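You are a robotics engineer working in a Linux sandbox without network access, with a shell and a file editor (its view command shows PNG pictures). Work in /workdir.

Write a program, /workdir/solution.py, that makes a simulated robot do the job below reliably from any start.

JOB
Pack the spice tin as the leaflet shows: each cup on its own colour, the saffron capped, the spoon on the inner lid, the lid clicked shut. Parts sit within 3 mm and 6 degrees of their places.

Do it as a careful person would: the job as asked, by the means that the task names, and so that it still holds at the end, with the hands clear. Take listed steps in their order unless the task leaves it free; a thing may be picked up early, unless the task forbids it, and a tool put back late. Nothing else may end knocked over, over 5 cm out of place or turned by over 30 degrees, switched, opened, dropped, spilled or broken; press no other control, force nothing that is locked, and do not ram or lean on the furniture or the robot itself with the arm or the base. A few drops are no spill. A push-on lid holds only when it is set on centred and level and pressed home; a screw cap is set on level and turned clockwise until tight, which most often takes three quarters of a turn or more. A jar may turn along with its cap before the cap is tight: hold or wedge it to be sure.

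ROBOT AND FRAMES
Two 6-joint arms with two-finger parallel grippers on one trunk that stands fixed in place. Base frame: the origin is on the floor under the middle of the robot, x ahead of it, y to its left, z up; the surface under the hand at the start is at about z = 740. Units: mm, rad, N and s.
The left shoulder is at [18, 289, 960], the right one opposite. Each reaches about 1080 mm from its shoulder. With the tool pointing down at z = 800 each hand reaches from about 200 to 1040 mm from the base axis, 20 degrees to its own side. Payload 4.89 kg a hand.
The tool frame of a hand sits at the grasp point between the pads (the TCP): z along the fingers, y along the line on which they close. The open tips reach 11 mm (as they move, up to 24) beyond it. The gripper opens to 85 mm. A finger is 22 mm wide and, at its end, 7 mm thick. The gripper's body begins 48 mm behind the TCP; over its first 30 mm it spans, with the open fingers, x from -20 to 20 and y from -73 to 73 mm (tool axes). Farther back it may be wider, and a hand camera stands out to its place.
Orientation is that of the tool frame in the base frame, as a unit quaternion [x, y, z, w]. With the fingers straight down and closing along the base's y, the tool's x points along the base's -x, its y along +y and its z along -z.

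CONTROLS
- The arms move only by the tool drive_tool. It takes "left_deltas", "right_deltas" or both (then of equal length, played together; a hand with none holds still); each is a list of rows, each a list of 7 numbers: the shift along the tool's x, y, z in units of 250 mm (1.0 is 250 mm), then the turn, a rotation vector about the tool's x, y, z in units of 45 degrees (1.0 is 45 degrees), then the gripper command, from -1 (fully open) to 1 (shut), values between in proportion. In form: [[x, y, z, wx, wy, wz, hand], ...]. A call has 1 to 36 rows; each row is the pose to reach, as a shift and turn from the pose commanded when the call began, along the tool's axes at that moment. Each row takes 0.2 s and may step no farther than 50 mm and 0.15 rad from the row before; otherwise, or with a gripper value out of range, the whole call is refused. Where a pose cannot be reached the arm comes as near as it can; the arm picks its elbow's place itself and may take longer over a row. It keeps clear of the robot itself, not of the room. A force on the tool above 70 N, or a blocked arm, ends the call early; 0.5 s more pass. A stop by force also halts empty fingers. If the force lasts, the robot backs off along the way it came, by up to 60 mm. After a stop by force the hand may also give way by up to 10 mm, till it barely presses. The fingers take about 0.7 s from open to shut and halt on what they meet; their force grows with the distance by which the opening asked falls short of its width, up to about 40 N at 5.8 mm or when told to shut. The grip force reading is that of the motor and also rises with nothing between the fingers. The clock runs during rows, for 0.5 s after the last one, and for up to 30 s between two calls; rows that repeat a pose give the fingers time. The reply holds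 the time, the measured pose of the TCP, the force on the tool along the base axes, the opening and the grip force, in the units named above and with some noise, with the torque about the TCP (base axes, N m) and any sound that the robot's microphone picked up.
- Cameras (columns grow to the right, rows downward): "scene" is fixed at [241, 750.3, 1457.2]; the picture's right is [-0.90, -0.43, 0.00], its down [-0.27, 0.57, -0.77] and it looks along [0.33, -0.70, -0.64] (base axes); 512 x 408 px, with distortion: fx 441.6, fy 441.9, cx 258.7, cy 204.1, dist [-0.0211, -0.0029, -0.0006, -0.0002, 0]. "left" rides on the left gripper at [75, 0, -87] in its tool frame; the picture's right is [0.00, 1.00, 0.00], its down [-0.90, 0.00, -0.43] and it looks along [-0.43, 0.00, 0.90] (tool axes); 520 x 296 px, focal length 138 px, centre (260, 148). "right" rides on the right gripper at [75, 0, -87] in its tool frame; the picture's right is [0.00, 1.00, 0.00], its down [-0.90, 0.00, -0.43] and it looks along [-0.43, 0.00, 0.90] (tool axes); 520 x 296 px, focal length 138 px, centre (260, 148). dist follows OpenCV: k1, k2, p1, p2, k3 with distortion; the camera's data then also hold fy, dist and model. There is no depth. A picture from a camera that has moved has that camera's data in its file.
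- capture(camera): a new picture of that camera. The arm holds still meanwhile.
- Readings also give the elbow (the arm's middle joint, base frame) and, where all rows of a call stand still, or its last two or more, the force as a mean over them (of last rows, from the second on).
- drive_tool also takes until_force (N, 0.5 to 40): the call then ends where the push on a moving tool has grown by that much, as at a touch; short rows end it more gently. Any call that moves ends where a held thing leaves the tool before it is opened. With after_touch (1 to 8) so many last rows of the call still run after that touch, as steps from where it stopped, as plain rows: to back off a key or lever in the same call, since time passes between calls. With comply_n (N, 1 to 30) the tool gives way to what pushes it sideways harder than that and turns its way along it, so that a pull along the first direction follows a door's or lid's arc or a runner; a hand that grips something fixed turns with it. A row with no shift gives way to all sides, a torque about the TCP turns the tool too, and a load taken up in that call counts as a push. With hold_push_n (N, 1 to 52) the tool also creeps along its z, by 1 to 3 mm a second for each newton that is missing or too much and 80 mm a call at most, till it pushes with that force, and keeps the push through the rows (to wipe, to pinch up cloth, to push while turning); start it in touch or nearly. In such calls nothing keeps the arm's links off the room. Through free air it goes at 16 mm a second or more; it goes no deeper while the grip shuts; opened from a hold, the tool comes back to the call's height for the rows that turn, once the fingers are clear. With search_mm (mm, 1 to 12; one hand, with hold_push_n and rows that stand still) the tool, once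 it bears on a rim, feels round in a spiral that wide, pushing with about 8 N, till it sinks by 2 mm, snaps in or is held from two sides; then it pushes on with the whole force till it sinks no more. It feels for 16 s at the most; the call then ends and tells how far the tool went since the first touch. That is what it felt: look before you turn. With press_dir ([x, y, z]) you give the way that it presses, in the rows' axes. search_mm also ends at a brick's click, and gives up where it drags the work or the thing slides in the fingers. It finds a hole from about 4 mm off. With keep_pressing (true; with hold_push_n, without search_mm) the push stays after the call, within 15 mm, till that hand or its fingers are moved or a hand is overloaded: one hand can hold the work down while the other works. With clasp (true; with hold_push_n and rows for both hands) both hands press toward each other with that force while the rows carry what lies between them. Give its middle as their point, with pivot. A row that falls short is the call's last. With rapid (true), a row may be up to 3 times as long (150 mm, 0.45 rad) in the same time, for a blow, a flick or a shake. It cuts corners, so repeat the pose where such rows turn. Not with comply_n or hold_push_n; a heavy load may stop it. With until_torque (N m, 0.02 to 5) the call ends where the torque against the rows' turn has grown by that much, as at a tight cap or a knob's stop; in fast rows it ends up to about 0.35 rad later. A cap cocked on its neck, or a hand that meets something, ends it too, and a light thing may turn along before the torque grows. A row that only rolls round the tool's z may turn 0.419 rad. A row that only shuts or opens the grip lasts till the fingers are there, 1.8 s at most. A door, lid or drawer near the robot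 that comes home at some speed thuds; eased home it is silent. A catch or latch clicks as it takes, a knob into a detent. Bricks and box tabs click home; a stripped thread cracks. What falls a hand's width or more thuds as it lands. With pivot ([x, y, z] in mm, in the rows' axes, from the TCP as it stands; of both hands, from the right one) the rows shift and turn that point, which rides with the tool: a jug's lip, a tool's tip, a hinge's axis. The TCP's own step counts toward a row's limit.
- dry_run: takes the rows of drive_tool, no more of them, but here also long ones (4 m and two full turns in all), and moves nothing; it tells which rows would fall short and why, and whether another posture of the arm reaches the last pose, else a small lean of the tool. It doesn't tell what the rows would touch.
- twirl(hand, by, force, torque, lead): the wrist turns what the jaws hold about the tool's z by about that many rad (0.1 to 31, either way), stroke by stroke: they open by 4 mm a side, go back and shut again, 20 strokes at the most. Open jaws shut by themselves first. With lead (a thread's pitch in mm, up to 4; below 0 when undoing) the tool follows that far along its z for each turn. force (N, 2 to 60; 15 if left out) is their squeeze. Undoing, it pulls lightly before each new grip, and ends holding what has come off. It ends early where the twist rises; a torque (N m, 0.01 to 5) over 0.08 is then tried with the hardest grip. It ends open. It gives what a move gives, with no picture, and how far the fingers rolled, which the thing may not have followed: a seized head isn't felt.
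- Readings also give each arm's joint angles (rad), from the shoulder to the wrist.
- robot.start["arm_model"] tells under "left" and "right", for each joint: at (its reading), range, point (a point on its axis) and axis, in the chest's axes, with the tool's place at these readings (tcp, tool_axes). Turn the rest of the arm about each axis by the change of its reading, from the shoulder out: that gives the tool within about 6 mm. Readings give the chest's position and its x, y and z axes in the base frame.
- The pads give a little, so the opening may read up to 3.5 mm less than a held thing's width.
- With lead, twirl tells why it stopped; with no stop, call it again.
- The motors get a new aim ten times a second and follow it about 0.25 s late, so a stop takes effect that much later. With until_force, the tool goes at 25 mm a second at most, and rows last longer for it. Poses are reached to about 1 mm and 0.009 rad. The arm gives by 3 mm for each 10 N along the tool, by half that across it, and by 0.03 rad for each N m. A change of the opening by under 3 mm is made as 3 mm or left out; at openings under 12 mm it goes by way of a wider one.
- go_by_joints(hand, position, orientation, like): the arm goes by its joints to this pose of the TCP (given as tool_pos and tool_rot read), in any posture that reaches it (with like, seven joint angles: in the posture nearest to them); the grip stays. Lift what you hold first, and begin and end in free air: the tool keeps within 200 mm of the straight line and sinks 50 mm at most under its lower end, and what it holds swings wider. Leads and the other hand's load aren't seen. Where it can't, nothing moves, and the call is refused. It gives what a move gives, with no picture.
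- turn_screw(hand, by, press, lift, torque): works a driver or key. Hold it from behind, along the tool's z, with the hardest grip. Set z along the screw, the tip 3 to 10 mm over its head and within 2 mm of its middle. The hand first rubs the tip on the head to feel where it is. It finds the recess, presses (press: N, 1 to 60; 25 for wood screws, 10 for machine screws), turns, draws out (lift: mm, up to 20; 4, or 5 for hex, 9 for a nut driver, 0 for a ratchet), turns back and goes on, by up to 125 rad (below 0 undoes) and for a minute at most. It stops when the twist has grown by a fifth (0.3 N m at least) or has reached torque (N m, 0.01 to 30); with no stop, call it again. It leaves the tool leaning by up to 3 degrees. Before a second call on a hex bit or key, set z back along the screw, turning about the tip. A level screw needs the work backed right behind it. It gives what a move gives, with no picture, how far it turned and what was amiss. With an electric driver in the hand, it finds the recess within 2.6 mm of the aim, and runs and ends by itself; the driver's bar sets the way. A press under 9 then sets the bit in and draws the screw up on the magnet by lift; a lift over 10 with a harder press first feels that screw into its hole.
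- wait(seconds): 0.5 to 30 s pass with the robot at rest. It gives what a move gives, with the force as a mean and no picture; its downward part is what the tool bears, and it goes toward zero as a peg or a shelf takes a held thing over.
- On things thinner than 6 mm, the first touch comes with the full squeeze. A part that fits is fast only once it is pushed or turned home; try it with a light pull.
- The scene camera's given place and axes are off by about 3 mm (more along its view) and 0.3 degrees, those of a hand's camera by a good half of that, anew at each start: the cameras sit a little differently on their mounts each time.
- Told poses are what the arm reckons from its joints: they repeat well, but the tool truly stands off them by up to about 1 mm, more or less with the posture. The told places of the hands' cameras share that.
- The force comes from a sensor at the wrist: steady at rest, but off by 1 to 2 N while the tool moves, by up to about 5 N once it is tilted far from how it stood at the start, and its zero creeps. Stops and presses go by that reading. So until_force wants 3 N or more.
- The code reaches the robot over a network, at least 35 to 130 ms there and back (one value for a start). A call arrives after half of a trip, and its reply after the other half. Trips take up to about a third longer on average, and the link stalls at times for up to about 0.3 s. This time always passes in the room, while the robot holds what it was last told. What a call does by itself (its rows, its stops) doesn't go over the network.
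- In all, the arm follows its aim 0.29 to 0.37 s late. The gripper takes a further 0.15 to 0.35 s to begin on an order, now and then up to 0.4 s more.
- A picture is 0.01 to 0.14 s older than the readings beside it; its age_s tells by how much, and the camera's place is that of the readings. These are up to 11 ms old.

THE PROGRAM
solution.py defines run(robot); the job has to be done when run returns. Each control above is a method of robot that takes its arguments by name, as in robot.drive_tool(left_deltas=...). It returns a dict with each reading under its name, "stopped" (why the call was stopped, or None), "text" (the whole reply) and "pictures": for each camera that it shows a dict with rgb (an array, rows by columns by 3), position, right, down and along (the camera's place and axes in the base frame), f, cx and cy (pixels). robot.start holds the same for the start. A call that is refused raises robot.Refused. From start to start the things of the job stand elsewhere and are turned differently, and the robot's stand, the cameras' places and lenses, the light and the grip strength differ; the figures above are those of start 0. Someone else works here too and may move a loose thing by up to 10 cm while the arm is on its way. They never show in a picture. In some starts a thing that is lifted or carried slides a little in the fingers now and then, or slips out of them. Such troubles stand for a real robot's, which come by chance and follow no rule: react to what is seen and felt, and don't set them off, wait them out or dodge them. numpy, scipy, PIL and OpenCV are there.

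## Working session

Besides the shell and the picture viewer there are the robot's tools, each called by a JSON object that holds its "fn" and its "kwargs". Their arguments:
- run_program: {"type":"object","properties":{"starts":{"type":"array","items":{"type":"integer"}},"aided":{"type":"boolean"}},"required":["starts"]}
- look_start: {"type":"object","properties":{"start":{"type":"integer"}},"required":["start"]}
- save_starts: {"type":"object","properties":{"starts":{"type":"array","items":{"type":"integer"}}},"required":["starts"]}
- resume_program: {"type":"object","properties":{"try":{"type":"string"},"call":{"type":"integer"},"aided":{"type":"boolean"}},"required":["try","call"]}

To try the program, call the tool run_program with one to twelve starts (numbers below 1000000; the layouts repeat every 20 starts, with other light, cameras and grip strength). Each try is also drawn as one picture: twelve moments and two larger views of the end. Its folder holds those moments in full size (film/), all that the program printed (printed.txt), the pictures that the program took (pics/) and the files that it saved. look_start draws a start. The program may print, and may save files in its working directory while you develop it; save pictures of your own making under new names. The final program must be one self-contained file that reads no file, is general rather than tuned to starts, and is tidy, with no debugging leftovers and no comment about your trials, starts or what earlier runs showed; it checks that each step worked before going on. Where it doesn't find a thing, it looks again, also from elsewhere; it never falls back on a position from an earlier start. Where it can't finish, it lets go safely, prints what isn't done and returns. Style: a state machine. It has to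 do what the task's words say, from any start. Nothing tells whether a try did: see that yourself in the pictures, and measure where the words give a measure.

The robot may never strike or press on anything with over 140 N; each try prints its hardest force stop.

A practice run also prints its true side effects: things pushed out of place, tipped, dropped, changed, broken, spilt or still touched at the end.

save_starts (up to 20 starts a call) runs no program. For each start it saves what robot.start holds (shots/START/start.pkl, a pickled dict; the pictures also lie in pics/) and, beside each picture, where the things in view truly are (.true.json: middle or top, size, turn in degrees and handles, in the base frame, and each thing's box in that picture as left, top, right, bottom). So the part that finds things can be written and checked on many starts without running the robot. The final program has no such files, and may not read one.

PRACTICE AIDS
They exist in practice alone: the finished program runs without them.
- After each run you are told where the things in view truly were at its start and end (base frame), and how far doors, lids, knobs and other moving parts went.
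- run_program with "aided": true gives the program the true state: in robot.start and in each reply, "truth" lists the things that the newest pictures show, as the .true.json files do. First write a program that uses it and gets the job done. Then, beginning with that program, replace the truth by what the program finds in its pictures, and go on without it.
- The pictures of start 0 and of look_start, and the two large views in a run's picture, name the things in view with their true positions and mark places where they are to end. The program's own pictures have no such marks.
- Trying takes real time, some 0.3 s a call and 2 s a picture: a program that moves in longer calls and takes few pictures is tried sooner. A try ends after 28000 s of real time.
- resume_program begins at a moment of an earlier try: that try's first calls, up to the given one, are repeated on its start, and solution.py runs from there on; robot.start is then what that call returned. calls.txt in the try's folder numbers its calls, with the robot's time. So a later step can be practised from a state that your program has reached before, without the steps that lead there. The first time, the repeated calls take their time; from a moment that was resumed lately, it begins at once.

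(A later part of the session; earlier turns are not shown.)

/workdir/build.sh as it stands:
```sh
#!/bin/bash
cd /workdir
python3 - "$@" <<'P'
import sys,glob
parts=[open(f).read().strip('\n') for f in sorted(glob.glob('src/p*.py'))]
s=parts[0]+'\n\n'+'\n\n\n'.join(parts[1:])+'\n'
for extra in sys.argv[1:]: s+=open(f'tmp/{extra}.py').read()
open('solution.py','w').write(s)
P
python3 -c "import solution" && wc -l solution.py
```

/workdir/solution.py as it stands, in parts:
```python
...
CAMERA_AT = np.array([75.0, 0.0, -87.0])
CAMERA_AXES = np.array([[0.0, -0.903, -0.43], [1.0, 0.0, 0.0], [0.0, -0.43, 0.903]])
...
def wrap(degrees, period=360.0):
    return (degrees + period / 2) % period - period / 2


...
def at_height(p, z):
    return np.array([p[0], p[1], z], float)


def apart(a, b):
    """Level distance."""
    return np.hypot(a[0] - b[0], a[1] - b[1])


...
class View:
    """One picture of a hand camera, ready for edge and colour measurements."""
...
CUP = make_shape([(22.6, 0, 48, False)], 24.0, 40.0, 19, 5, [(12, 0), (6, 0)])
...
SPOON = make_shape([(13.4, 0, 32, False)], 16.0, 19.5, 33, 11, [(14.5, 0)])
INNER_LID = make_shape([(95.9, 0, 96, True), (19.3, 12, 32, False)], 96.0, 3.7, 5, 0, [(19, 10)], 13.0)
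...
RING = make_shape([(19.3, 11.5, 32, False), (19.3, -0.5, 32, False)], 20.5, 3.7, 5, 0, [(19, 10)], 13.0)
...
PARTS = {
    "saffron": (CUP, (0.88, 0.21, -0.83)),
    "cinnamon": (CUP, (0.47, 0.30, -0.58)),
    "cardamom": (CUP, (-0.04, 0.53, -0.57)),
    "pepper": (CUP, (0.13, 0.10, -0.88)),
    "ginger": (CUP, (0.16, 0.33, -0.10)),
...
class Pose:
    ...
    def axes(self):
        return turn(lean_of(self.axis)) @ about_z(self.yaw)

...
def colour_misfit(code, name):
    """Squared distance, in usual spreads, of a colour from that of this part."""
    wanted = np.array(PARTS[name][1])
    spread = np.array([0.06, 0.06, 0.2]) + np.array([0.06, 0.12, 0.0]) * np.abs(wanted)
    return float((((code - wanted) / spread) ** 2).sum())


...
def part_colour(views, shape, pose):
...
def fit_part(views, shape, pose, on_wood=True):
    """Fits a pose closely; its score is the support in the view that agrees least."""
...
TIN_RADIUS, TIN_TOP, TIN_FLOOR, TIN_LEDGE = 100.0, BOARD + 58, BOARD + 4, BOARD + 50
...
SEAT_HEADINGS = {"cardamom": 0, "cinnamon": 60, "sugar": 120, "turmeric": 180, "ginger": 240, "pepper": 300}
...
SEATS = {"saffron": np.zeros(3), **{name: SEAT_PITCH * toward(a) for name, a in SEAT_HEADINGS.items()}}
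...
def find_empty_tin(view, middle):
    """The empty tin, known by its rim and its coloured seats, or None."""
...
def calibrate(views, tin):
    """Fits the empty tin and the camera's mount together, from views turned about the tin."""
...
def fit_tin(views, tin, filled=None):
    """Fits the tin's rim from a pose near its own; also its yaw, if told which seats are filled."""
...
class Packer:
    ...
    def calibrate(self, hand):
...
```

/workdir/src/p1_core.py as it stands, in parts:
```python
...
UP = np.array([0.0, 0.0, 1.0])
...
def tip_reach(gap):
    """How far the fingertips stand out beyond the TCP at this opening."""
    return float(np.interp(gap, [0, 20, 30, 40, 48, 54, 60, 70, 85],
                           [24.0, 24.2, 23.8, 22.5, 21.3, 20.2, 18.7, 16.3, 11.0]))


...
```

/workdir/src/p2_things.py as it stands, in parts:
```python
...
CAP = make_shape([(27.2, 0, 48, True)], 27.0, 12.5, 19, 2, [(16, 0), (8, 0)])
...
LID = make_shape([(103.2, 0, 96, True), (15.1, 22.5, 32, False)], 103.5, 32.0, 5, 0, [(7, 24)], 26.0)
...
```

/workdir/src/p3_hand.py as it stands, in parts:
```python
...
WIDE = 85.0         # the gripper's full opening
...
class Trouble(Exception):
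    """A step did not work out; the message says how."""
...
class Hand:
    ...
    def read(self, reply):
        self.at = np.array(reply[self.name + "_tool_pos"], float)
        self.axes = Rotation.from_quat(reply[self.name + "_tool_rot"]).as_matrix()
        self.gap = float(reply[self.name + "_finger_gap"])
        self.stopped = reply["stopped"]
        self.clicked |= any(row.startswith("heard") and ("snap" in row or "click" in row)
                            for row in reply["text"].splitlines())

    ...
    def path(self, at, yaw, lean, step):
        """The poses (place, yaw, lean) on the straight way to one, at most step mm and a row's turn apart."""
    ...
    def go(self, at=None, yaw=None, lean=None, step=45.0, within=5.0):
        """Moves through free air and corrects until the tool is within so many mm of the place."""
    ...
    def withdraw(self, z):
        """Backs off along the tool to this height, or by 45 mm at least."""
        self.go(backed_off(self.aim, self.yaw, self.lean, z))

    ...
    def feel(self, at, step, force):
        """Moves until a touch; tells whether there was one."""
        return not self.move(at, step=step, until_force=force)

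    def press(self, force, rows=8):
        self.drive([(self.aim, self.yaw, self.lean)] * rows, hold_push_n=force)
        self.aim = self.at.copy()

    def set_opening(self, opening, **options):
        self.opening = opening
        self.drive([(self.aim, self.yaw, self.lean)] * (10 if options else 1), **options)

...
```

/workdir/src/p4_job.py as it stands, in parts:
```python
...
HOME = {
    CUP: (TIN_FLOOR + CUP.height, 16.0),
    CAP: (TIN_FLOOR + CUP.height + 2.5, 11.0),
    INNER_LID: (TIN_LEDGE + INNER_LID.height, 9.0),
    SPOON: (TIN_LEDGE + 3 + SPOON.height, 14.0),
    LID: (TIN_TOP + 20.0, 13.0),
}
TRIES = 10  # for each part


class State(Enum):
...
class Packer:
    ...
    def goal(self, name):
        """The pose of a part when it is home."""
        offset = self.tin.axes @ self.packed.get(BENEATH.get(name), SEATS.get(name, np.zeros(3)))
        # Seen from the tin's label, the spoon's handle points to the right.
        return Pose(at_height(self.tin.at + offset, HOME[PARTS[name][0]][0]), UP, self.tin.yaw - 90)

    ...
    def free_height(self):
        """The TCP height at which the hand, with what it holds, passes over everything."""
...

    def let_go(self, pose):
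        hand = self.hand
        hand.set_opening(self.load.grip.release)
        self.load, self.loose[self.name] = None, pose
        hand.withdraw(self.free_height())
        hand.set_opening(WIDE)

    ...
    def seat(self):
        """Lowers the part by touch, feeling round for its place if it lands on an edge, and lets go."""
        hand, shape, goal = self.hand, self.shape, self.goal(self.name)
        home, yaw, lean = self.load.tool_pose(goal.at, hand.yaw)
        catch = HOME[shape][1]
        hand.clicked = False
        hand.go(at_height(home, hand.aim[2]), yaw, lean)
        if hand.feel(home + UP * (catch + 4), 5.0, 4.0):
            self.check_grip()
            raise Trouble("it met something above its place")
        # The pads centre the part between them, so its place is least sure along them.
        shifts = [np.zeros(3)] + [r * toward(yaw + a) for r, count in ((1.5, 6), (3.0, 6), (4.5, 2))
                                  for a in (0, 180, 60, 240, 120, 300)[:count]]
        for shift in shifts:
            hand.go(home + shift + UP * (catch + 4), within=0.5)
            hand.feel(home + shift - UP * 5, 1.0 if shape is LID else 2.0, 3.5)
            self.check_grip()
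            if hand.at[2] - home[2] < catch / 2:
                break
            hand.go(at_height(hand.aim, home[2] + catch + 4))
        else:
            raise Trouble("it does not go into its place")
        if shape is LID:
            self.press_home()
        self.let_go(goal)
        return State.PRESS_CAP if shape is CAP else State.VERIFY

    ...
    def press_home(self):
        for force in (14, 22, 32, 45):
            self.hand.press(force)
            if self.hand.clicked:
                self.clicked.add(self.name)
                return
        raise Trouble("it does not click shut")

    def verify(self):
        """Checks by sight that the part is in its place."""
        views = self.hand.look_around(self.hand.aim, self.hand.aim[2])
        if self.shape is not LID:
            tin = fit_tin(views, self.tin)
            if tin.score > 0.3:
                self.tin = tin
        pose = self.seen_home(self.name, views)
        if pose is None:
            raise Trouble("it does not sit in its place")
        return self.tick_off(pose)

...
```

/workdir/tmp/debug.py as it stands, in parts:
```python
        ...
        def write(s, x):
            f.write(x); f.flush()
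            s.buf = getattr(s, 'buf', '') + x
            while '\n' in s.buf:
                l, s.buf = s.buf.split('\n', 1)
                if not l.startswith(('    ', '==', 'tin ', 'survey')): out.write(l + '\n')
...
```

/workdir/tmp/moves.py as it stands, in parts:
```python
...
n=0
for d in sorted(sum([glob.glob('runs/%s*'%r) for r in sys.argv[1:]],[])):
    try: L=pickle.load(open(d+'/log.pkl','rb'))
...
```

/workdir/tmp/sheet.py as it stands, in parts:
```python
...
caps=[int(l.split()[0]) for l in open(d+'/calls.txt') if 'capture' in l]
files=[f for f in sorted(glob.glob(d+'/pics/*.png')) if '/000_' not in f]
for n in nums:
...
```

{"fn": "resume_program", "kwargs": {"try": "runs/028_start113", "call": 104, "aided": true}}

```text
start 113: the program ran to its end; ended at 205 s after 13 calls; force stops 0; side effects: st cap is still touched; picture: runs/029_start113/film.png
truly, at the start (base frame, mm): turmeric cup middle [332.0, -233.0, 766.0], turned 19.0 degrees; ginger cup middle [363.0, 178.0, 770.0], turned 45.0 degrees; pepper cup middle [450.0, -233.0, 770.0], turned -171.0 degrees; cardamom cup middle [358.0, 355.0, 770.0], turned 105.0 degrees; cinnamon cup middle [362.0, -36.0, 770.0], turned -133.0 degrees; sugar cup middle [670.0, 130.0, 770.0], turned -83.0 degrees; saffron cup middle [367.0, 274.0, 770.0], turned -161.0 degrees; flat inner lid middle [598.0, -294.0, 758.0], turned -90.0 degrees; spice spoon middle [385.0, 85.0, 760.0], turned 48.0 degrees; small cup lid middle [670.0, -110.0, 756.0], turned 90.0 degrees; spice tin lid middle [590.0, 295.0, 779.0], turned 90.0 degrees; spice tin middle [540.0, 10.0, 779.0], turned -90.0 degrees; spice board middle [535.0, 10.0, 745.0], turned -90.0 degrees; spice tin leaflet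 middle [869.0, 73.0, 873.0], turned -86.0 degrees
truly, at the end (base frame, mm): turmeric cup middle [332.0, -233.0, 766.0], turned 19.0 degrees; ginger cup middle [363.0, 178.0, 770.0], turned 45.0 degrees; pepper cup middle [450.0, -233.0, 770.0], turned -171.0 degrees; cardamom cup middle [358.0, 355.0, 770.0], turned 105.0 degrees; cinnamon cup middle [362.0, -36.0, 770.0], turned -133.0 degrees; sugar cup middle [670.0, 130.0, 770.0], turned -83.0 degrees; saffron cup middle [540.0, 10.0, 803.0], turned -161.0 degrees; flat inner lid middle [598.0, -294.0, 758.0], turned -90.0 degrees; spice spoon middle [385.0, 85.0, 760.0], turned 48.0 degrees; small cup lid middle [540.0, 10.0, 821.0], turned 90.0 degrees; spice tin lid middle [590.0, 295.0, 779.0], turned 90.0 degrees; spice tin middle [540.0, 10.0, 779.0], turned -90.0 degrees; spice board middle [535.0, 10.0, 745.0], turned -90.0 degrees; spice tin leaflet middle [869.0, 73.0, 873.0], turned -86.0 degrees
start [541.1  10.  821.6] 0.0 False [('small cup lid', [540.0, 10.0, 792.0], 0, [785.0, 798.0]), ('saffron cup', [540.0, 10.0, 774.0], 0, [754.0, 794.0])]
press 22 [541.3  10.2 821.4] 0.0 False [('small cup lid', [541.0, 10.0, 791.0], 0, [785.0, 798.0]), ('saffron cup', [541.0, 10.0, 774.0], 0, [754.0, 794.0])]
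press 32 [541.9  10.7 821.2] 0.0 False [('small cup lid', [541.0, 11.0, 791.0], 0, [785.0, 798.0]), ('saffron cup', [541.0, 11.0, 774.0], 0, [754.0, 794.0])]
grip [541.3  10.4 808.6] 54.5 False [('small cup lid', [541.0, 10.0, 792.0], 0, [785.0, 798.0]), ('saffron cup', [541.0, 11.0, 774.0], 0, [754.0, 794.0])]
lifted [541.1  10.3 838.2] 54.5 False [('small cup lid', [540.0, 10.0, 821.0], 0, [814.0, 828.0]), ('saffron cup', [540.0, 10.0, 803.0], 0, [783.0, 823.0])]
```

```bash
cd /workdir && python3 - <<'E'
p='src/p4_job.py'; s=open(p).read()
old=s[s.index("        if shape is LID:\n            self.press_home()"):s.index("    def verify(self):")]
new='''        if shape is LID and not self.press_home(PUSHES):
            raise Trouble("it does not click shut")
        cap_is_loose = shape is CAP and not self.press_home(PUSHES[:1])
        self.let_go(goal)
        return State.PRESS_CAP if cap_is_loose else State.VERIFY

    def press_cap(self):
        """Presses the cap home with the shut fingertips, since a weak grip slides down its side."""
        hand = self.hand
        hand.set_opening(0.0)
        touch = self.goal(self.name).at + UP * tip_reach(0.0)
        hand.go(touch + UP * 16, within=1.0)
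        if not hand.feel(touch - UP * 5, 2.0, 3.5) or hand.at[2] > touch[2] + HOME[CAP][1] / 2:
            raise Trouble("it does not lie on its cup")
        if not self.press_home(PUSHES):
            raise Trouble("it does not click shut")
        hand.withdraw(self.free_height())
        hand.set_opening(WIDE)
        return State.VERIFY

'''
s=s.replace(old,new)
s=s.replace('''    def let_go(self, pose):
''','''    def press_home(self, forces):
        """Presses with one force after the other until a click is heard; tells whether there was one."""
        for force in forces:
            self.hand.press(force)
            if self.hand.clicked:
                self.clicked.add(self.name)
                break
        return self.hand.clicked

    def let_go(self, pose):
''')
s=s.replace("TRIES = 10  # for each part\n","PUSHES = (14, 22, 32, 45)   # in N, to make a lid click\nTRIES = 10                  # for each part\n")
open(p,'w').write(s)
E
./build.sh debug stopcap
cat > tmp/endcheck.py <<'E'
"""unaided runs: the hand camera's pictures of the filled tin, of the spoon on the inner lid, and of the shut tin"""
import sys,glob,json,cv2,numpy as np
sys.path.insert(0,'.')
E
```

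```text
1903 solution.py
```

{"fn": "run_program", "kwargs": {"starts": [208,113], "aided": true}}

```text
start 208: the program ran to its end; ended at 222 s after 125 calls; force stops 0; side effects: none; picture: runs/030_start208/film.png
truly, at the start (base frame, mm): turmeric cup middle [440.0, -339.0, 767.0], turned 82.0 degrees; ginger cup middle [471.0, 103.0, 770.0], turned 66.0 degrees; pepper cup middle [458.0, -256.0, 770.0], turned -1.0 degrees; cardamom cup middle [451.0, 259.0, 770.0], turned 37.0 degrees; cinnamon cup middle [431.0, -481.0, 765.0], turned 17.0 degrees; sugar cup middle [770.0, 30.0, 770.0], turned -83.0 degrees; saffron cup middle [438.0, -91.0, 767.0], turned 56.0 degrees; flat inner lid middle [710.0, -425.0, 758.0], turned 69.0 degrees; spice spoon middle [453.0, 10.0, 760.0], turned 140.0 degrees; small cup lid middle [770.0, -210.0, 756.0], turned 90.0 degrees; spice tin lid middle [712.0, 214.0, 779.0], turned 166.0 degrees; spice tin middle [640.0, -90.0, 779.0], turned -90.0 degrees; spice board middle [635.0, -90.0, 745.0], turned -90.0 degrees
truly, at the end (base frame, mm): turmeric cup middle [440.0, -339.0, 767.0], turned 82.0 degrees; ginger cup middle [471.0, 103.0, 770.0], turned 66.0 degrees; pepper cup middle [458.0, -256.0, 770.0], turned -1.0 degrees; cardamom cup middle [451.0, 259.0, 770.0], turned 37.0 degrees; cinnamon cup middle [431.0, -481.0, 765.0], turned 17.0 degrees; sugar cup middle [770.0, 30.0, 770.0], turned -83.0 degrees; saffron cup middle [640.0, -89.0, 774.0], turned 144.0 degrees; flat inner lid middle [710.0, -425.0, 758.0], turned 69.0 degrees; spice spoon middle [453.0, 10.0, 760.0], turned 140.0 degrees; small cup lid middle [640.0, -88.0, 792.0], turned 92.0 degrees; spice tin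 lid middle [712.0, 214.0, 779.0], turned 166.0 degrees
The tin is packed and shut.

start 113: the program ran to its end; ended at 202 s after 110 calls; force stops 0; side effects: none; picture: runs/030_start113/film.png
truly, at the start (base frame, mm): turmeric cup middle [332.0, -233.0, 766.0], turned 19.0 degrees; ginger cup middle [363.0, 178.0, 770.0], turned 45.0 degrees; pepper cup middle [450.0, -233.0, 770.0], turned -171.0 degrees; cardamom cup middle [358.0, 355.0, 770.0], turned 105.0 degrees; cinnamon cup middle [362.0, -36.0, 770.0], turned -133.0 degrees; sugar cup middle [670.0, 130.0, 770.0], turned -83.0 degrees; saffron cup middle [367.0, 274.0, 770.0], turned -161.0 degrees; flat inner lid middle [598.0, -294.0, 758.0], turned -90.0 degrees; spice spoon middle [385.0, 85.0, 760.0], turned 48.0 degrees; small cup lid middle [670.0, -110.0, 756.0], turned 90.0 degrees; spice tin lid middle [590.0, 295.0, 779.0], turned 90.0 degrees; spice tin middle [540.0, 10.0, 779.0], turned -90.0 degrees; spice board middle [535.0, 10.0, 745.0], turned -90.0 degrees; spice tin leaflet middle [869.0, 73.0, 873.0], turned -86.0 degrees
truly, at the end (base frame, mm): turmeric cup middle [332.0, -233.0, 766.0], turned 19.0 degrees; ginger cup middle [363.0, 178.0, 770.0], turned 45.0 degrees; pepper cup middle [450.0, -233.0, 770.0], turned -171.0 degrees; cinnamon cup middle [362.0, -36.0, 770.0], turned -133.0 degrees; sugar cup middle [670.0, 130.0, 770.0], turned -83.0 degrees; saffron cup middle [540.0, 11.0, 774.0], turned -161.0 degrees; flat inner lid middle [598.0, -294.0, 758.0], turned -90.0 degrees; spice spoon middle [385.0, 85.0, 760.0], turned 48.0 degrees; small cup lid middle [540.0, 11.0, 790.0], turned 91.0 degrees; spice tin lid middle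 [590.0, 295.0, 779.0], turned 90.0 degrees; wiper cage middle [570.0, -800.0, 775.0], turned -90.0 degrees
The tin is packed and shut.
```

```bash
cd /workdir && for d in runs/030_*; do echo $d; awk '/== cap/,0' $d/debug.txt | grep -E "^    (!|press|fit)|^[a-zA-Z]" | cut -c1-170; done; cat runs/026_start200/pics/003_left.json | head -c 600
```

```text
runs/030_start113
    ! call 95 [539.3  10.4 807.2] F [0.3 0.7 1.1] Tq [-80.  10.  20.] gap 54.5 t 174.5 stopped in row 10 (right hand): the force on the tool changed by as mu []
    ! call 96 [539.8  10.7 805.5] F [-2.2 -1.1 14. ] Tq [-190.  110.   30.] gap 54.5 t 176.8  ['heard: snap']
    press (14,) [539.8  10.7 805.5] F [-2.2 -1.1 14. ] Tq [-190.  110.   30.]
    fit [540.3  10.5 796.5] tilt 0.3 yaw -90.3 sc 0.45 d [0.7 0.8 0. ] TRUE [540.  11. 790.] tilt 0 yaw 91.0 z [784.0, 797.0]
The tin is packed and shut.
runs/030_start208
    ! call 105 [640.  -88.5 807. ] F [-0.3 -0.3  1.5] Tq [20. 10.  0.] gap 54.3 t 185.5 stopped in row 9 (right hand): the force on the tool changed by as muc []
    press (14,) [641.  -88.4 801.6] F [ 0.1 -1.9 10.6] Tq [ 40. -70.   0.]
    ! call 107 [640.8 -88.4 801.8] F [-0.4 -0.2  0.4] Tq [ 20. -70.   0.] gap 64.2 t 189.6  ['heard: snap']
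    ! call 112 [640.  -88.7 822.1] F [-0.3 -0.4  1. ] Tq [ 50. -60.  10.] gap 0.0 t 198.3 stopped in row 10 (right hand): the force on the tool changed by as mu []
    press (14,) [640.5 -88.5 821.7] F [-3.3 -1.7 13.9] Tq [ 0. 10. 20.]
    fit [640.5 -87.9 798.5] tilt 1.9 yaw -90.8 sc 0.35 d [0.4 1.  2. ] TRUE [640. -88. 792.] tilt 0 yaw 92.0 z [785.0, 798.0]
The tin is packed and shut.
{"position": [483.2, 9.3, 1065.9], "right": [0.0, 1.0, 0.0005], "down": [0.9033, -0.0002, 0.429], "along": [0.429, 0.0004, -0.9033], "f": 138.3, "cx": 260.0, "cy": 148.0, "age_s": 0.021}
```

```bash
cd /workdir && ./build.sh && cp solution.py tmp/solution_v2.py && awk 'length>120{print FILENAME": "FNR": "length}' solution.py; cat > tmp/endcheck.py <<'E'
"""unaided runs: measures the parts in the last pictures of the filled tin and of the spoon, and tiles those pictures"""
import sys,glob,json,cv2,numpy as np
sys.path.insert(0,'tmp')
from solution_v2 import *
def load(f,mount=None):
    j=json.load(open(f[:-4]+'.json')); j['rgb']=cv2.imread(f)[...,::-1]; v=View(j,85,mount); v.file=f; v.hand='left' if 'left' in f else 'right'; return v
tiles=[]
for d in sorted(sum([glob.glob('runs/%s*'%r) for r in sys.argv[1:]],[])):
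    files=[f for f in sorted(glob.glob(d+'/pics/*.png')) if '/000_' not in f]
    meta=[]
    for f in files:
        j=json.load(open(f[:-4]+'.json')); ax=Rotation.from_matrix(np.array([j['right'],j['down'],j['along']]).T).as_matrix()@Rotation.from_matrix(CAMERA_AXES).as_matrix().T
        meta.append((np.array(j['position'])-ax@CAMERA_AT,'left' if 'left' in f else 'right'))
    mounts={}
    for i in range(1,14):
        h=meta[i][1]
        if h not in mounts and all(meta[k][1]==h and apart(meta[k][0],meta[i+1][0])<4 for k in (i+1,i+2,i+3)) and meta[i][1]==h:
            vs=[load(f) for f in files[i:i+4]]; t=find_empty_tin(vs[0],meta[i+1][0])
            if t: tin0,mounts[h]=calibrate(vs,t)
    trip=[i for i in range(len(files)-2) if all(meta[k][1]==meta[i][1] and np.linalg.norm(meta[k][0]-meta[i][0])<4 for k in (i+1,i+2)) and apart(meta[i][0],meta[-1][0])<80]
    out=[]; shots={}
    for i in trip[::-1]:
        vs=[load(f,mounts[meta[i][1]]) for f in files[i:i+3]]
        if 'lid' not in shots:
            p=fit_part(vs,LID,Pose(at_height(meta[i][0],HOME[LID][0]),UP)); shots['lid']=vs[1]; out.append('lid z %.1f tilt %.1f'%(p.at[2],p.tilt)); centre=p.at; continue
        tin=fit_tin(vs,Pose(at_height(centre,TIN_TOP),UP,tin0.yaw))
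        if 'spoon' not in shots:
            p=fit_part(vs,SPOON,Pose(at_height(tin.at,HOME[SPOON][0]),UP,tin0.yaw-90),on_wood=False)
            if p.score>0.4:
                r=fit_part(vs,RING,Pose(at_height(tin.at,HOME[INNER_LID][0]),UP),on_wood=False)
                shots['spoon']=vs[1]; out.append('spoon %.1f dz %+.1f yaw %+.1f ring %.1f'%(apart(p.at,tin.at),p.at[2]-HOME[SPOON][0],wrap(p.yaw-tin0.yaw+90),apart(r.at,tin.at)))
            continue
        ps={n:fit_part(vs,CUP,Pose(at_height(tin.at+tin.axes@SEATS[n],HOME[CUP][0]),UP),on_wood=False) for n in SEAT_HEADINGS}
        if min(p.score for p in ps.values())>0.3:
            c=fit_part(vs,CAP,Pose(at_height(tin.at,HOME[CAP][0]),UP),on_wood=False)
            ok=all(min(SEAT_HEADINGS,key=lambda m:colour_misfit(part_colour(vs,CUP,p)*(1,1,0)+(0,0,PARTS[m][1][2]),m)+(part_colour(vs,CUP,p)[2]-PARTS[m][1][2])**2*10)==n for n,p in ps.items())
            out.append('cups %.1f dz %.1f colours %s cap %.1f dz %+.1f'%(max(apart(p.at,tin.at+tin.axes@SEATS[n]) for n,p in ps.items()),max(abs(p.at[2]-HOME[CUP][0]) for p in ps.values()),ok,apart(c.at,tin.at),c.at[2]-HOME[CAP][0])); shots['cups']=vs[1]; break
    print(d[5:],' | '.join(out[::-1]))
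    col=[]
    for k in ('cups','spoon','lid'):
        im=shots[k].rgb[15:215,135:385].astype(np.uint8).copy() if k in shots else np.zeros((200,250,3),np.uint8); col.append(im)
    t=np.vstack(col); cv2.putText(t,d.split('start')[1],(4,18),0,0.6,(0,0,255),2); tiles.append(t)
while len(tiles)%5: tiles.append(0*tiles[0])
cv2.imwrite('tmp/endcheck.png',np.vstack([np.hstack(tiles[i:i+5]) for i in range(0,len(tiles),5)])[...,::-1])
E
python3 tmp/endcheck.py 026
```

```text
1793 solution.py
026_start200 cups 0.8 dz 0.8 colours True cap 1.7 dz +0.1 | spoon 1.2 dz -0.8 yaw -0.2 ring 0.8 | lid z 827.2 tilt 0.3
026_start201 cups 1.5 dz 1.1 colours True cap 1.2 dz +0.4 | spoon 1.6 dz -0.7 yaw -0.3 ring 1.1 | lid z 827.6 tilt 0.2
026_start202 cups 1.5 dz 1.1 colours True cap 1.2 dz +0.6 | spoon 0.7 dz -0.6 yaw -0.5 ring 0.7 | lid z 827.8 tilt 0.4
026_start203 cups 1.4 dz 1.3 colours True cap 0.7 dz +0.5 | spoon 2.1 dz -0.5 yaw -0.4 ring 0.9 | lid z 827.4 tilt 0.4
026_start204 cups 1.1 dz 0.8 colours True cap 1.2 dz +0.2 | spoon 1.1 dz -0.4 yaw -0.4 ring 0.6 | lid z 827.7 tilt 0.3
026_start205 cups 0.8 dz 1.5 colours True cap 0.8 dz +0.7 | spoon 1.9 dz +0.3 yaw -0.8 ring 0.5 | lid z 827.2 tilt 0.6
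026_start206 cups 1.4 dz 0.5 colours True cap 1.1 dz +0.2 | spoon 1.6 dz -0.0 yaw -1.3 ring 1.3 | lid z 827.7 tilt 0.5
026_start207 cups 1.5 dz 1.0 colours True cap 1.2 dz +0.5 | spoon 1.0 dz -0.5 yaw -0.7 ring 1.8 | lid z 827.3 tilt 0.2
026_start208 cups 1.6 dz 0.8 colours True cap 1.5 dz +0.8 | spoon 0.6 dz -0.4 yaw -0.1 ring 2.6 | lid z 827.6 tilt 0.3
026_start209 cups 1.6 dz 0.8 colours True cap 1.1 dz -0.2 | spoon 1.7 dz -0.3 yaw -1.1 ring 0.8 | lid z 827.3 tilt 0.5
```

View /workdir/tmp/endcheck.png

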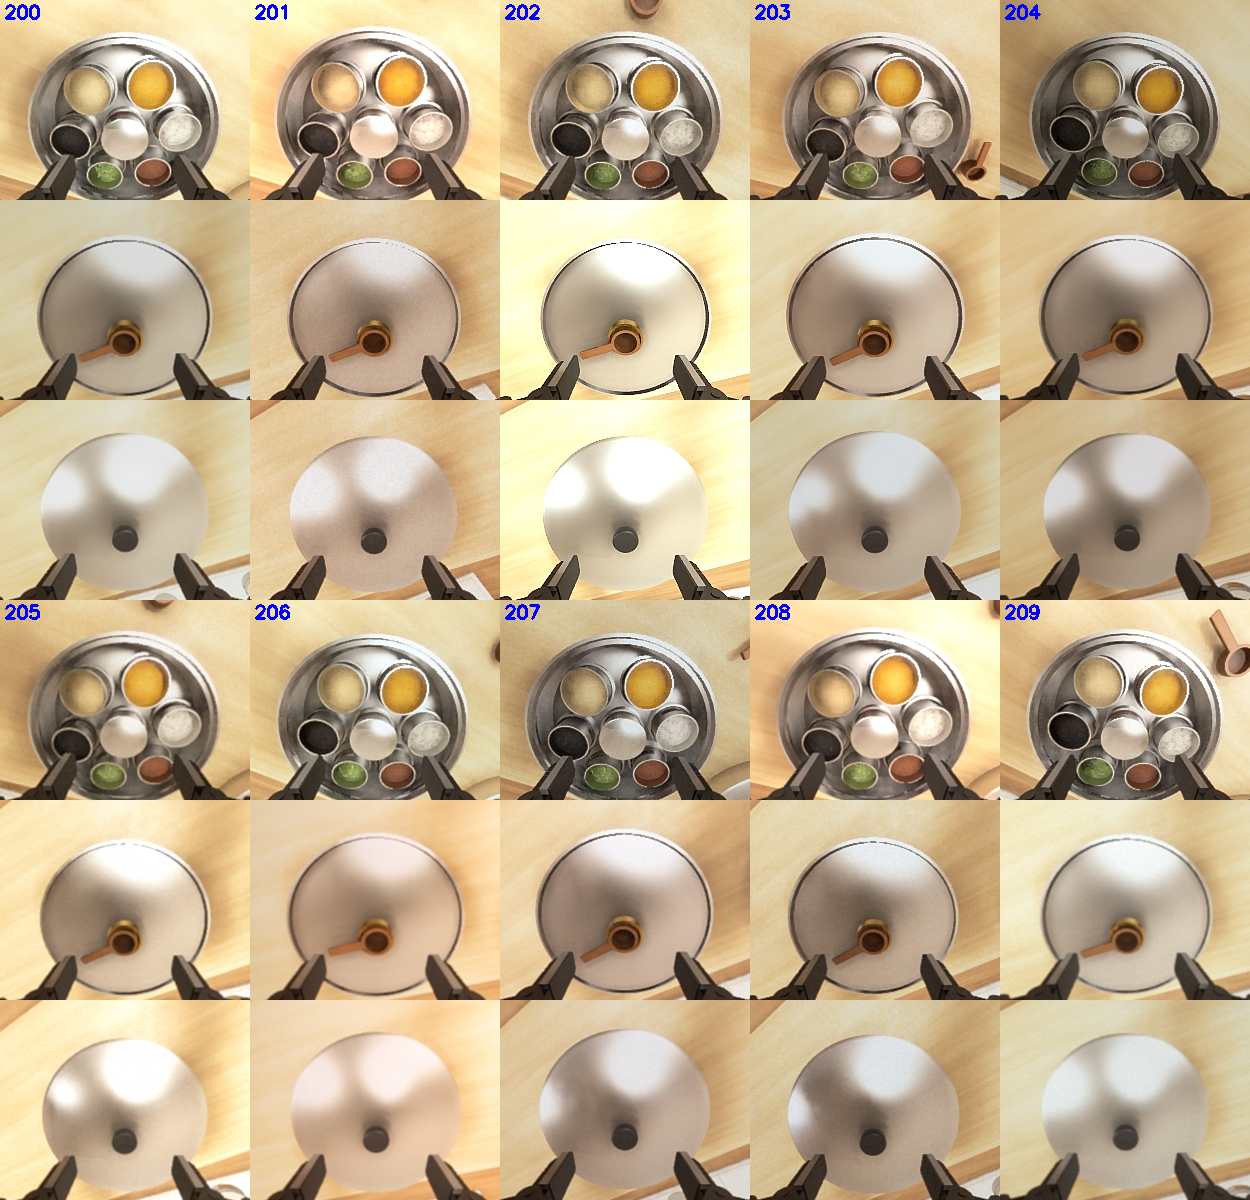

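{"fn": "run_program", "kwargs": {"starts": [210,211,212,213,214,215,216,217,218,219]}}

```text
start 210: the program ran to its end; ended at 739 s after 438 calls; force stops 0; side effects: none; picture: runs/031_start210/film.png
truly, at the start (base frame, mm): turmeric cup middle [598.0, -295.0, 770.0], turned 112.0 degrees; ginger cup middle [509.0, 125.0, 770.0], turned -41.0 degrees; pepper cup middle [503.0, -436.0, 770.0], turned -126.0 degrees; cardamom cup middle [512.0, 319.0, 770.0], turned 36.0 degrees; cinnamon cup middle [617.0, -466.0, 766.0], turned 26.0 degrees; sugar cup middle [820.0, 80.0, 770.0], turned -83.0 degrees; saffron cup middle [548.0, 48.0, 770.0], turned 173.0 degrees; flat inner lid middle [796.0, -387.0, 758.0], turned -103.0 degrees; spice spoon middle [505.0, -121.0, 760.0], turned 138.0 degrees; small cup lid middle [820.0, -160.0, 756.0], turned 90.0 degrees; spice tin lid middle [747.0, 300.0, 779.0], turned -62.0 degrees; spice tin middle [690.0, -40.0, 779.0], turned -90.0 degrees; spice board middle [685.0, -40.0, 745.0], turned -90.0 degrees
truly, at the end (base frame, mm): spice tin lid middle [690.0, -40.0, 825.0], turned -63.0 degrees
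The tin is packed and shut.

start 211: the program ran to its end; ended at 897 s after 498 calls; force stops 0; side effects: none; picture: runs/031_start211/film.png
truly, at the start (base frame, mm): turmeric cup middle [446.0, -129.0, 770.0], turned -162.0 degrees; ginger cup middle [405.0, 327.0, 770.0], turned 172.0 degrees; pepper cup middle [405.0, -303.0, 770.0], turned -76.0 degrees; cardamom cup middle [599.0, 113.0, 770.0], turned -79.0 degrees; cinnamon cup middle [496.0, -253.0, 770.0], turned -4.0 degrees; sugar cup middle [720.0, 80.0, 770.0], turned -83.0 degrees; saffron cup middle [454.0, 193.0, 770.0], turned -129.0 degrees; flat inner lid middle [569.0, -410.0, 758.0], turned 106.0 degrees; spice spoon middle [388.0, 3.0, 750.0], turned 84.0 degrees; small cup lid middle [720.0, -160.0, 756.0], turned 90.0 degrees; spice tin lid middle [667.0, 272.0, 779.0], turned 1.0 degrees; spice tin middle [590.0, -40.0, 779.0], turned -90.0 degrees; spice tin leaflet middle [917.0, 22.0, 873.0], turned -99.0 degrees; spice board middle [585.0, -40.0, 745.0], turned -90.0 degrees
truly, at the end (base frame, mm): spice tin lid middle [590.0, -40.0, 825.0], turned -3.0 degrees
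cinnamon: the fingers did not shut on it
The tin is packed and shut.

start 212: the program ran to its end; ended at 717 s after 419 calls; force stops 0; side effects: none; picture: runs/031_start212/film.png
truly, at the start (base frame, mm): turmeric cup middle [433.0, -115.0, 766.0], turned 44.0 degrees; ginger cup middle [455.0, 205.0, 770.0], turned -163.0 degrees; pepper cup middle [433.0, -283.0, 766.0], turned -150.0 degrees; cardamom cup middle [474.0, 485.0, 770.0], turned 174.0 degrees; cinnamon cup middle [526.0, -236.0, 770.0], turned 81.0 degrees; sugar cup middle [770.0, 230.0, 770.0], turned -83.0 degrees; saffron cup middle [491.0, 333.0, 770.0], turned 39.0 degrees; flat inner lid middle [708.0, -250.0, 758.0], turned 26.0 degrees; spice spoon middle [505.0, -39.0, 760.0], turned 177.0 degrees; small cup lid middle [634.0, 263.0, 756.0], turned -72.0 degrees; spice tin lid middle [720.0, 450.0, 779.0], turned -87.0 degrees; spice tin middle [640.0, 110.0, 779.0], turned -90.0 degrees; spice board middle [635.0, 110.0, 745.0], turned -90.0 degrees; spice tin leaflet middle [975.0, 195.0, 873.0], turned -88.0 degrees
truly, at the end (base frame, mm): spice tin lid middle [640.0, 110.0, 825.0], turned -89.0 degrees; wiper cage middle [670.0, -700.0, 775.0], turned -90.0 degrees
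The tin is packed and shut.

start 213: the program ran to its end; ended at 2117 s after 1074 calls; force stops 0; side effects: st turmeric on the floor; picture: runs/031_start213/film.png
truly, at the start (base frame, mm): turmeric cup middle [332.0, -233.0, 766.0], turned 19.0 degrees; ginger cup middle [363.0, 178.0, 770.0], turned 45.0 degrees; pepper cup middle [450.0, -233.0, 770.0], turned -171.0 degrees; cardamom cup middle [358.0, 355.0, 770.0], turned 105.0 degrees; cinnamon cup middle [362.0, -36.0, 770.0], turned -133.0 degrees; sugar cup middle [670.0, 130.0, 770.0], turned -83.0 degrees; saffron cup middle [367.0, 274.0, 770.0], turned -161.0 degrees; flat inner lid middle [598.0, -294.0, 758.0], turned -90.0 degrees; spice spoon middle [385.0, 85.0, 760.0], turned 48.0 degrees; small cup lid middle [670.0, -110.0, 756.0], turned 90.0 degrees; spice tin lid middle [590.0, 295.0, 779.0], turned 90.0 degrees; spice tin middle [540.0, 10.0, 779.0], turned -90.0 degrees; spice board middle [535.0, 10.0, 745.0], turned -90.0 degrees; spice tin leaflet middle [869.0, 73.0, 873.0], turned -86.0 degrees
truly, at the end (base frame, mm): turmeric cup middle [281.0, -589.0, 24.0], turned -41.0 degrees; ginger cup middle [509.0, -45.0, 774.0], turned 100.0 degrees; pepper cup middle [572.0, -45.0, 774.0], turned 125.0 degrees; cardamom cup middle [603.0, 10.0, 774.0], turned 100.0 degrees; cinnamon cup middle [572.0, 65.0, 774.0], turned -74.0 degrees; sugar cup middle [670.0, 130.0, 770.0], turned -83.0 degrees; saffron cup middle [540.0, 11.0, 774.0], turned -170.0 degrees; flat inner lid middle [598.0, -294.0, 758.0], turned -90.0 degrees; spice spoon middle [385.0, 85.0, 760.0], turned 48.0 degrees; small cup lid middle [540.0, 11.0, 790.0], turned 91.0 degrees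; spice tin lid middle [590.0, 295.0, 779.0], turned 90.0 degrees; wiper cage middle [570.0, -800.0, 775.0], turned -90.0 degrees
turmeric: the right hand was stopped: stopped in row 5 (right hand): the held thing left the tool; the commanded pose is now the measured one
turmeric: it is not where it was seen
turmeric: it is not where it was seen
turmeric: it is not where it was seen
turmeric: it is not where it was seen
turmeric: it is not where it was seen
turmeric: it is not where it was seen
turmeric: it is not where it was seen
turmeric: it is not where it was seen
turmeric: it is not where it was seen
turmeric: it is not where it was seen
Not done: turmeric, sugar, inner lid, spoon, lid

start 214: the program ran to its end; ended at 777 s after 441 calls; force stops 0; side effects: none; picture: runs/031_start214/film.png
truly, at the start (base frame, mm): turmeric cup middle [587.0, -183.0, 770.0], turned -9.0 degrees; ginger cup middle [593.0, 47.0, 770.0], turned 74.0 degrees; pepper cup middle [573.0, -351.0, 770.0], turned 67.0 degrees; cardamom cup middle [617.0, 307.0, 770.0], turned -47.0 degrees; cinnamon cup middle [686.0, -518.0, 766.0], turned -4.0 degrees; sugar cup middle [870.0, 30.0, 770.0], turned -83.0 degrees; saffron cup middle [731.0, 63.0, 770.0], turned 93.0 degrees; flat inner lid middle [795.0, -365.0, 758.0], turned -90.0 degrees; spice spoon middle [589.0, -256.0, 760.0], turned -16.0 degrees; small cup lid middle [870.0, -210.0, 756.0], turned 90.0 degrees; spice tin lid middle [774.0, 210.0, 779.0], turned -93.0 degrees; spice tin middle [740.0, -90.0, 779.0], turned -90.0 degrees; spice board middle [735.0, -90.0, 745.0], turned -90.0 degrees
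truly, at the end (base frame, mm): spice tin lid middle [740.0, -90.0, 825.0], turned -93.0 degrees
The tin is packed and shut.

start 215: the program ran to its end; ended at 764 s after 426 calls; force stops 0; side effects: none; picture: runs/031_start215/film.png
truly, at the start (base frame, mm): turmeric cup middle [540.0, -181.0, 770.0], turned 70.0 degrees; ginger cup middle [525.0, 73.0, 770.0], turned 7.0 degrees; pepper cup middle [486.0, -67.0, 766.0], turned 32.0 degrees; cardamom cup middle [576.0, 371.0, 770.0], turned 0.0 degrees; cinnamon cup middle [548.0, -261.0, 770.0], turned -107.0 degrees; sugar cup middle [820.0, 230.0, 770.0], turned -83.0 degrees; saffron cup middle [484.0, 249.0, 766.0], turned -9.0 degrees; flat inner lid middle [757.0, -255.0, 758.0], turned 131.0 degrees; spice spoon middle [511.0, 161.0, 760.0], turned -54.0 degrees; small cup lid middle [820.0, -10.0, 756.0], turned 90.0 degrees; spice tin lid middle [753.0, 429.0, 779.0], turned -11.0 degrees; spice tin middle [690.0, 110.0, 779.0], turned -90.0 degrees; spice board middle [685.0, 110.0, 745.0], turned -90.0 degrees
truly, at the end (base frame, mm): spice tin lid middle [691.0, 110.0, 825.0], turned -15.0 degrees; wiper cage middle [720.0, -700.0, 775.0], turned -90.0 degrees
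The tin is packed and shut.

start 216: the program ran to its end; ended at 802 s after 453 calls; force stops 0; side effects: none; picture: runs/031_start216/film.png
truly, at the start (base frame, mm): turmeric cup middle [482.0, -133.0, 766.0], turned 175.0 degrees; ginger cup middle [525.0, 166.0, 770.0], turned -114.0 degrees; pepper cup middle [529.0, 63.0, 770.0], turned -73.0 degrees; cardamom cup middle [526.0, 446.0, 770.0], turned 148.0 degrees; cinnamon cup middle [548.0, -321.0, 770.0], turned 98.0 degrees; sugar cup middle [561.0, 247.0, 770.0], turned 64.0 degrees; saffron cup middle [641.0, 238.0, 770.0], turned 76.0 degrees; flat inner lid middle [704.0, -322.0, 758.0], turned -171.0 degrees; spice spoon middle [745.0, 259.0, 760.0], turned 126.0 degrees; small cup lid middle [820.0, -60.0, 756.0], turned 90.0 degrees; spice tin lid middle [754.0, 435.0, 779.0], turned -3.0 degrees; spice tin middle [690.0, 60.0, 779.0], turned -90.0 degrees; spice board middle [685.0, 60.0, 745.0], turned -90.0 degrees
truly, at the end (base frame, mm): spice tin lid middle [690.0, 60.0, 825.0], turned -4.0 degrees
cap: the fingers did not shut on it
The tin is packed and shut.

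start 217: the program ran to its end; ended at 807 s after 465 calls; force stops 0; side effects: none; picture: runs/031_start217/film.png
truly, at the start (base frame, mm): turmeric cup middle [385.0, -139.0, 766.0], turned 107.0 degrees; ginger cup middle [465.0, 235.0, 770.0], turned -95.0 degrees; pepper cup middle [439.0, -39.0, 770.0], turned 83.0 degrees; cardamom cup middle [444.0, 351.0, 770.0], turned 97.0 degrees; cinnamon cup middle [451.0, -308.0, 770.0], turned -176.0 degrees; sugar cup middle [720.0, 180.0, 770.0], turned -83.0 degrees; saffron cup middle [431.0, 485.0, 766.0], turned 16.0 degrees; flat inner lid middle [627.0, -260.0, 758.0], turned -45.0 degrees; spice spoon middle [428.0, 158.0, 760.0], turned 84.0 degrees; small cup lid middle [720.0, -60.0, 756.0], turned 90.0 degrees; spice tin lid middle [662.0, 368.0, 779.0], turned 1.0 degrees; spice tin middle [590.0, 60.0, 779.0], turned -90.0 degrees; spice board middle [585.0, 60.0, 745.0], turned -90.0 degrees; spice tin leaflet middle [893.0, 33.0, 873.0], turned -90.0 degrees
truly, at the end (base frame, mm): spice tin lid middle [590.0, 60.0, 825.0], turned 0.0 degrees; wiper cage middle [620.0, -750.0, 775.0], turned -90.0 degrees
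cardamom: the left hand was stopped: stopped in row 5 (left hand): the held thing left the tool; the commanded pose is now the measured one
The tin is packed and shut.

start 218: the program ran to its end; ended at 823 s after 452 calls; force stops 0; side effects: none; picture: runs/031_start218/film.png
truly, at the start (base frame, mm): turmeric cup middle [626.0, -301.0, 770.0], turned 4.0 degrees; ginger cup middle [484.0, 299.0, 766.0], turned 10.0 degrees; pepper cup middle [485.0, -410.0, 766.0], turned -105.0 degrees; cardamom cup middle [594.0, 138.0, 770.0], turned 6.0 degrees; cinnamon cup middle [545.0, -276.0, 770.0], turned 133.0 degrees; sugar cup middle [541.0, 13.0, 770.0], turned 100.0 degrees; saffron cup middle [577.0, 263.0, 770.0], turned 118.0 degrees; flat inner lid middle [785.0, -384.0, 758.0], turned 77.0 degrees; spice spoon middle [487.0, 118.0, 750.0], turned 85.0 degrees; small cup lid middle [820.0, -160.0, 756.0], turned 90.0 degrees; spice tin lid middle [738.0, 313.0, 779.0], turned -85.0 degrees; spice tin middle [690.0, -40.0, 779.0], turned -90.0 degrees; spice board middle [685.0, -40.0, 745.0], turned -90.0 degrees
truly, at the end (base frame, mm): spice tin lid middle [690.0, -40.0, 825.0], turned -86.0 degrees
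The tin is packed and shut.

start 219: the program ran to its end; ended at 853 s after 462 calls; force stops 0; side effects: none; picture: runs/031_start219/film.png
truly, at the start (base frame, mm): turmeric cup middle [390.0, -125.0, 770.0], turned 129.0 degrees; ginger cup middle [479.0, 181.0, 770.0], turned 51.0 degrees; pepper cup middle [354.0, 115.0, 770.0], turned -141.0 degrees; cardamom cup middle [353.0, 362.0, 770.0], turned -136.0 degrees; cinnamon cup middle [332.0, -208.0, 766.0], turned 125.0 degrees; sugar cup middle [670.0, 146.0, 770.0], turned 15.0 degrees; saffron cup middle [460.0, 300.0, 770.0], turned -2.0 degrees; flat inner lid middle [595.0, -315.0, 758.0], turned -90.0 degrees; spice spoon middle [381.0, 30.0, 760.0], turned 4.0 degrees; small cup lid middle [497.0, -457.0, 755.0], turned 78.0 degrees; spice tin lid middle [614.0, 337.0, 779.0], turned -88.0 degrees; spice tin middle [540.0, -40.0, 779.0], turned -90.0 degrees; spice board middle [535.0, -40.0, 745.0], turned -90.0 degrees; spice tin leaflet middle [849.0, -41.0, 873.0], turned -91.0 degrees
truly, at the end (base frame, mm): spice tin lid middle [540.0, -40.0, 825.0], turned -86.0 degrees
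lid: the left hand was stopped: stopped in row 8 (left hand): the held thing left the tool; the commanded pose is now the measured one
The tin is packed and shut.
```

```bash
cd /workdir && python3 tmp/endcheck.py 031
```

```text
031_start210 cups 1.5 dz 2.3 colours True cap 1.3 dz -0.3 | spoon 0.9 dz -0.6 yaw -0.3 ring 1.1 | lid z 827.3 tilt 0.4
031_start211 cups 0.9 dz 0.7 colours True cap 0.8 dz +0.1 | spoon 1.4 dz -0.5 yaw -0.9 ring 0.4 | lid z 827.6 tilt 0.3
031_start212 cups 1.5 dz 1.0 colours True cap 1.3 dz +0.3 | spoon 1.3 dz +0.3 yaw -0.0 ring 0.4 | lid z 827.4 tilt 0.4
031_start213 
031_start214 cups 1.5 dz 0.9 colours True cap 1.6 dz +0.5 | spoon 0.9 dz -0.8 yaw -0.5 ring 1.0 | lid z 827.1 tilt 0.4
031_start215 cups 1.3 dz 1.7 colours True cap 1.5 dz +0.7 | spoon 1.4 dz -0.3 yaw -0.2 ring 0.9 | lid z 827.7 tilt 0.3
031_start216 cups 1.2 dz 0.7 colours True cap 1.2 dz +0.3 | spoon 0.6 dz +0.9 yaw -0.7 ring 1.2 | lid z 827.4 tilt 0.7
031_start217 cups 1.1 dz 0.6 colours True cap 1.5 dz +0.2 | spoon 1.1 dz -0.5 yaw -0.8 ring 0.3 | lid z 827.6 tilt 0.3
031_start218 cups 1.0 dz 0.7 colours True cap 0.8 dz +0.3 | spoon 1.5 dz -0.2 yaw +0.1 ring 0.9 | lid z 827.7 tilt 0.3
031_start219 cups 1.6 dz 2.8 colours True cap 1.2 dz +0.2 | spoon 0.9 dz +0.8 yaw -0.4 ring 1.7 | lid z 827.7 tilt 0.4
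```

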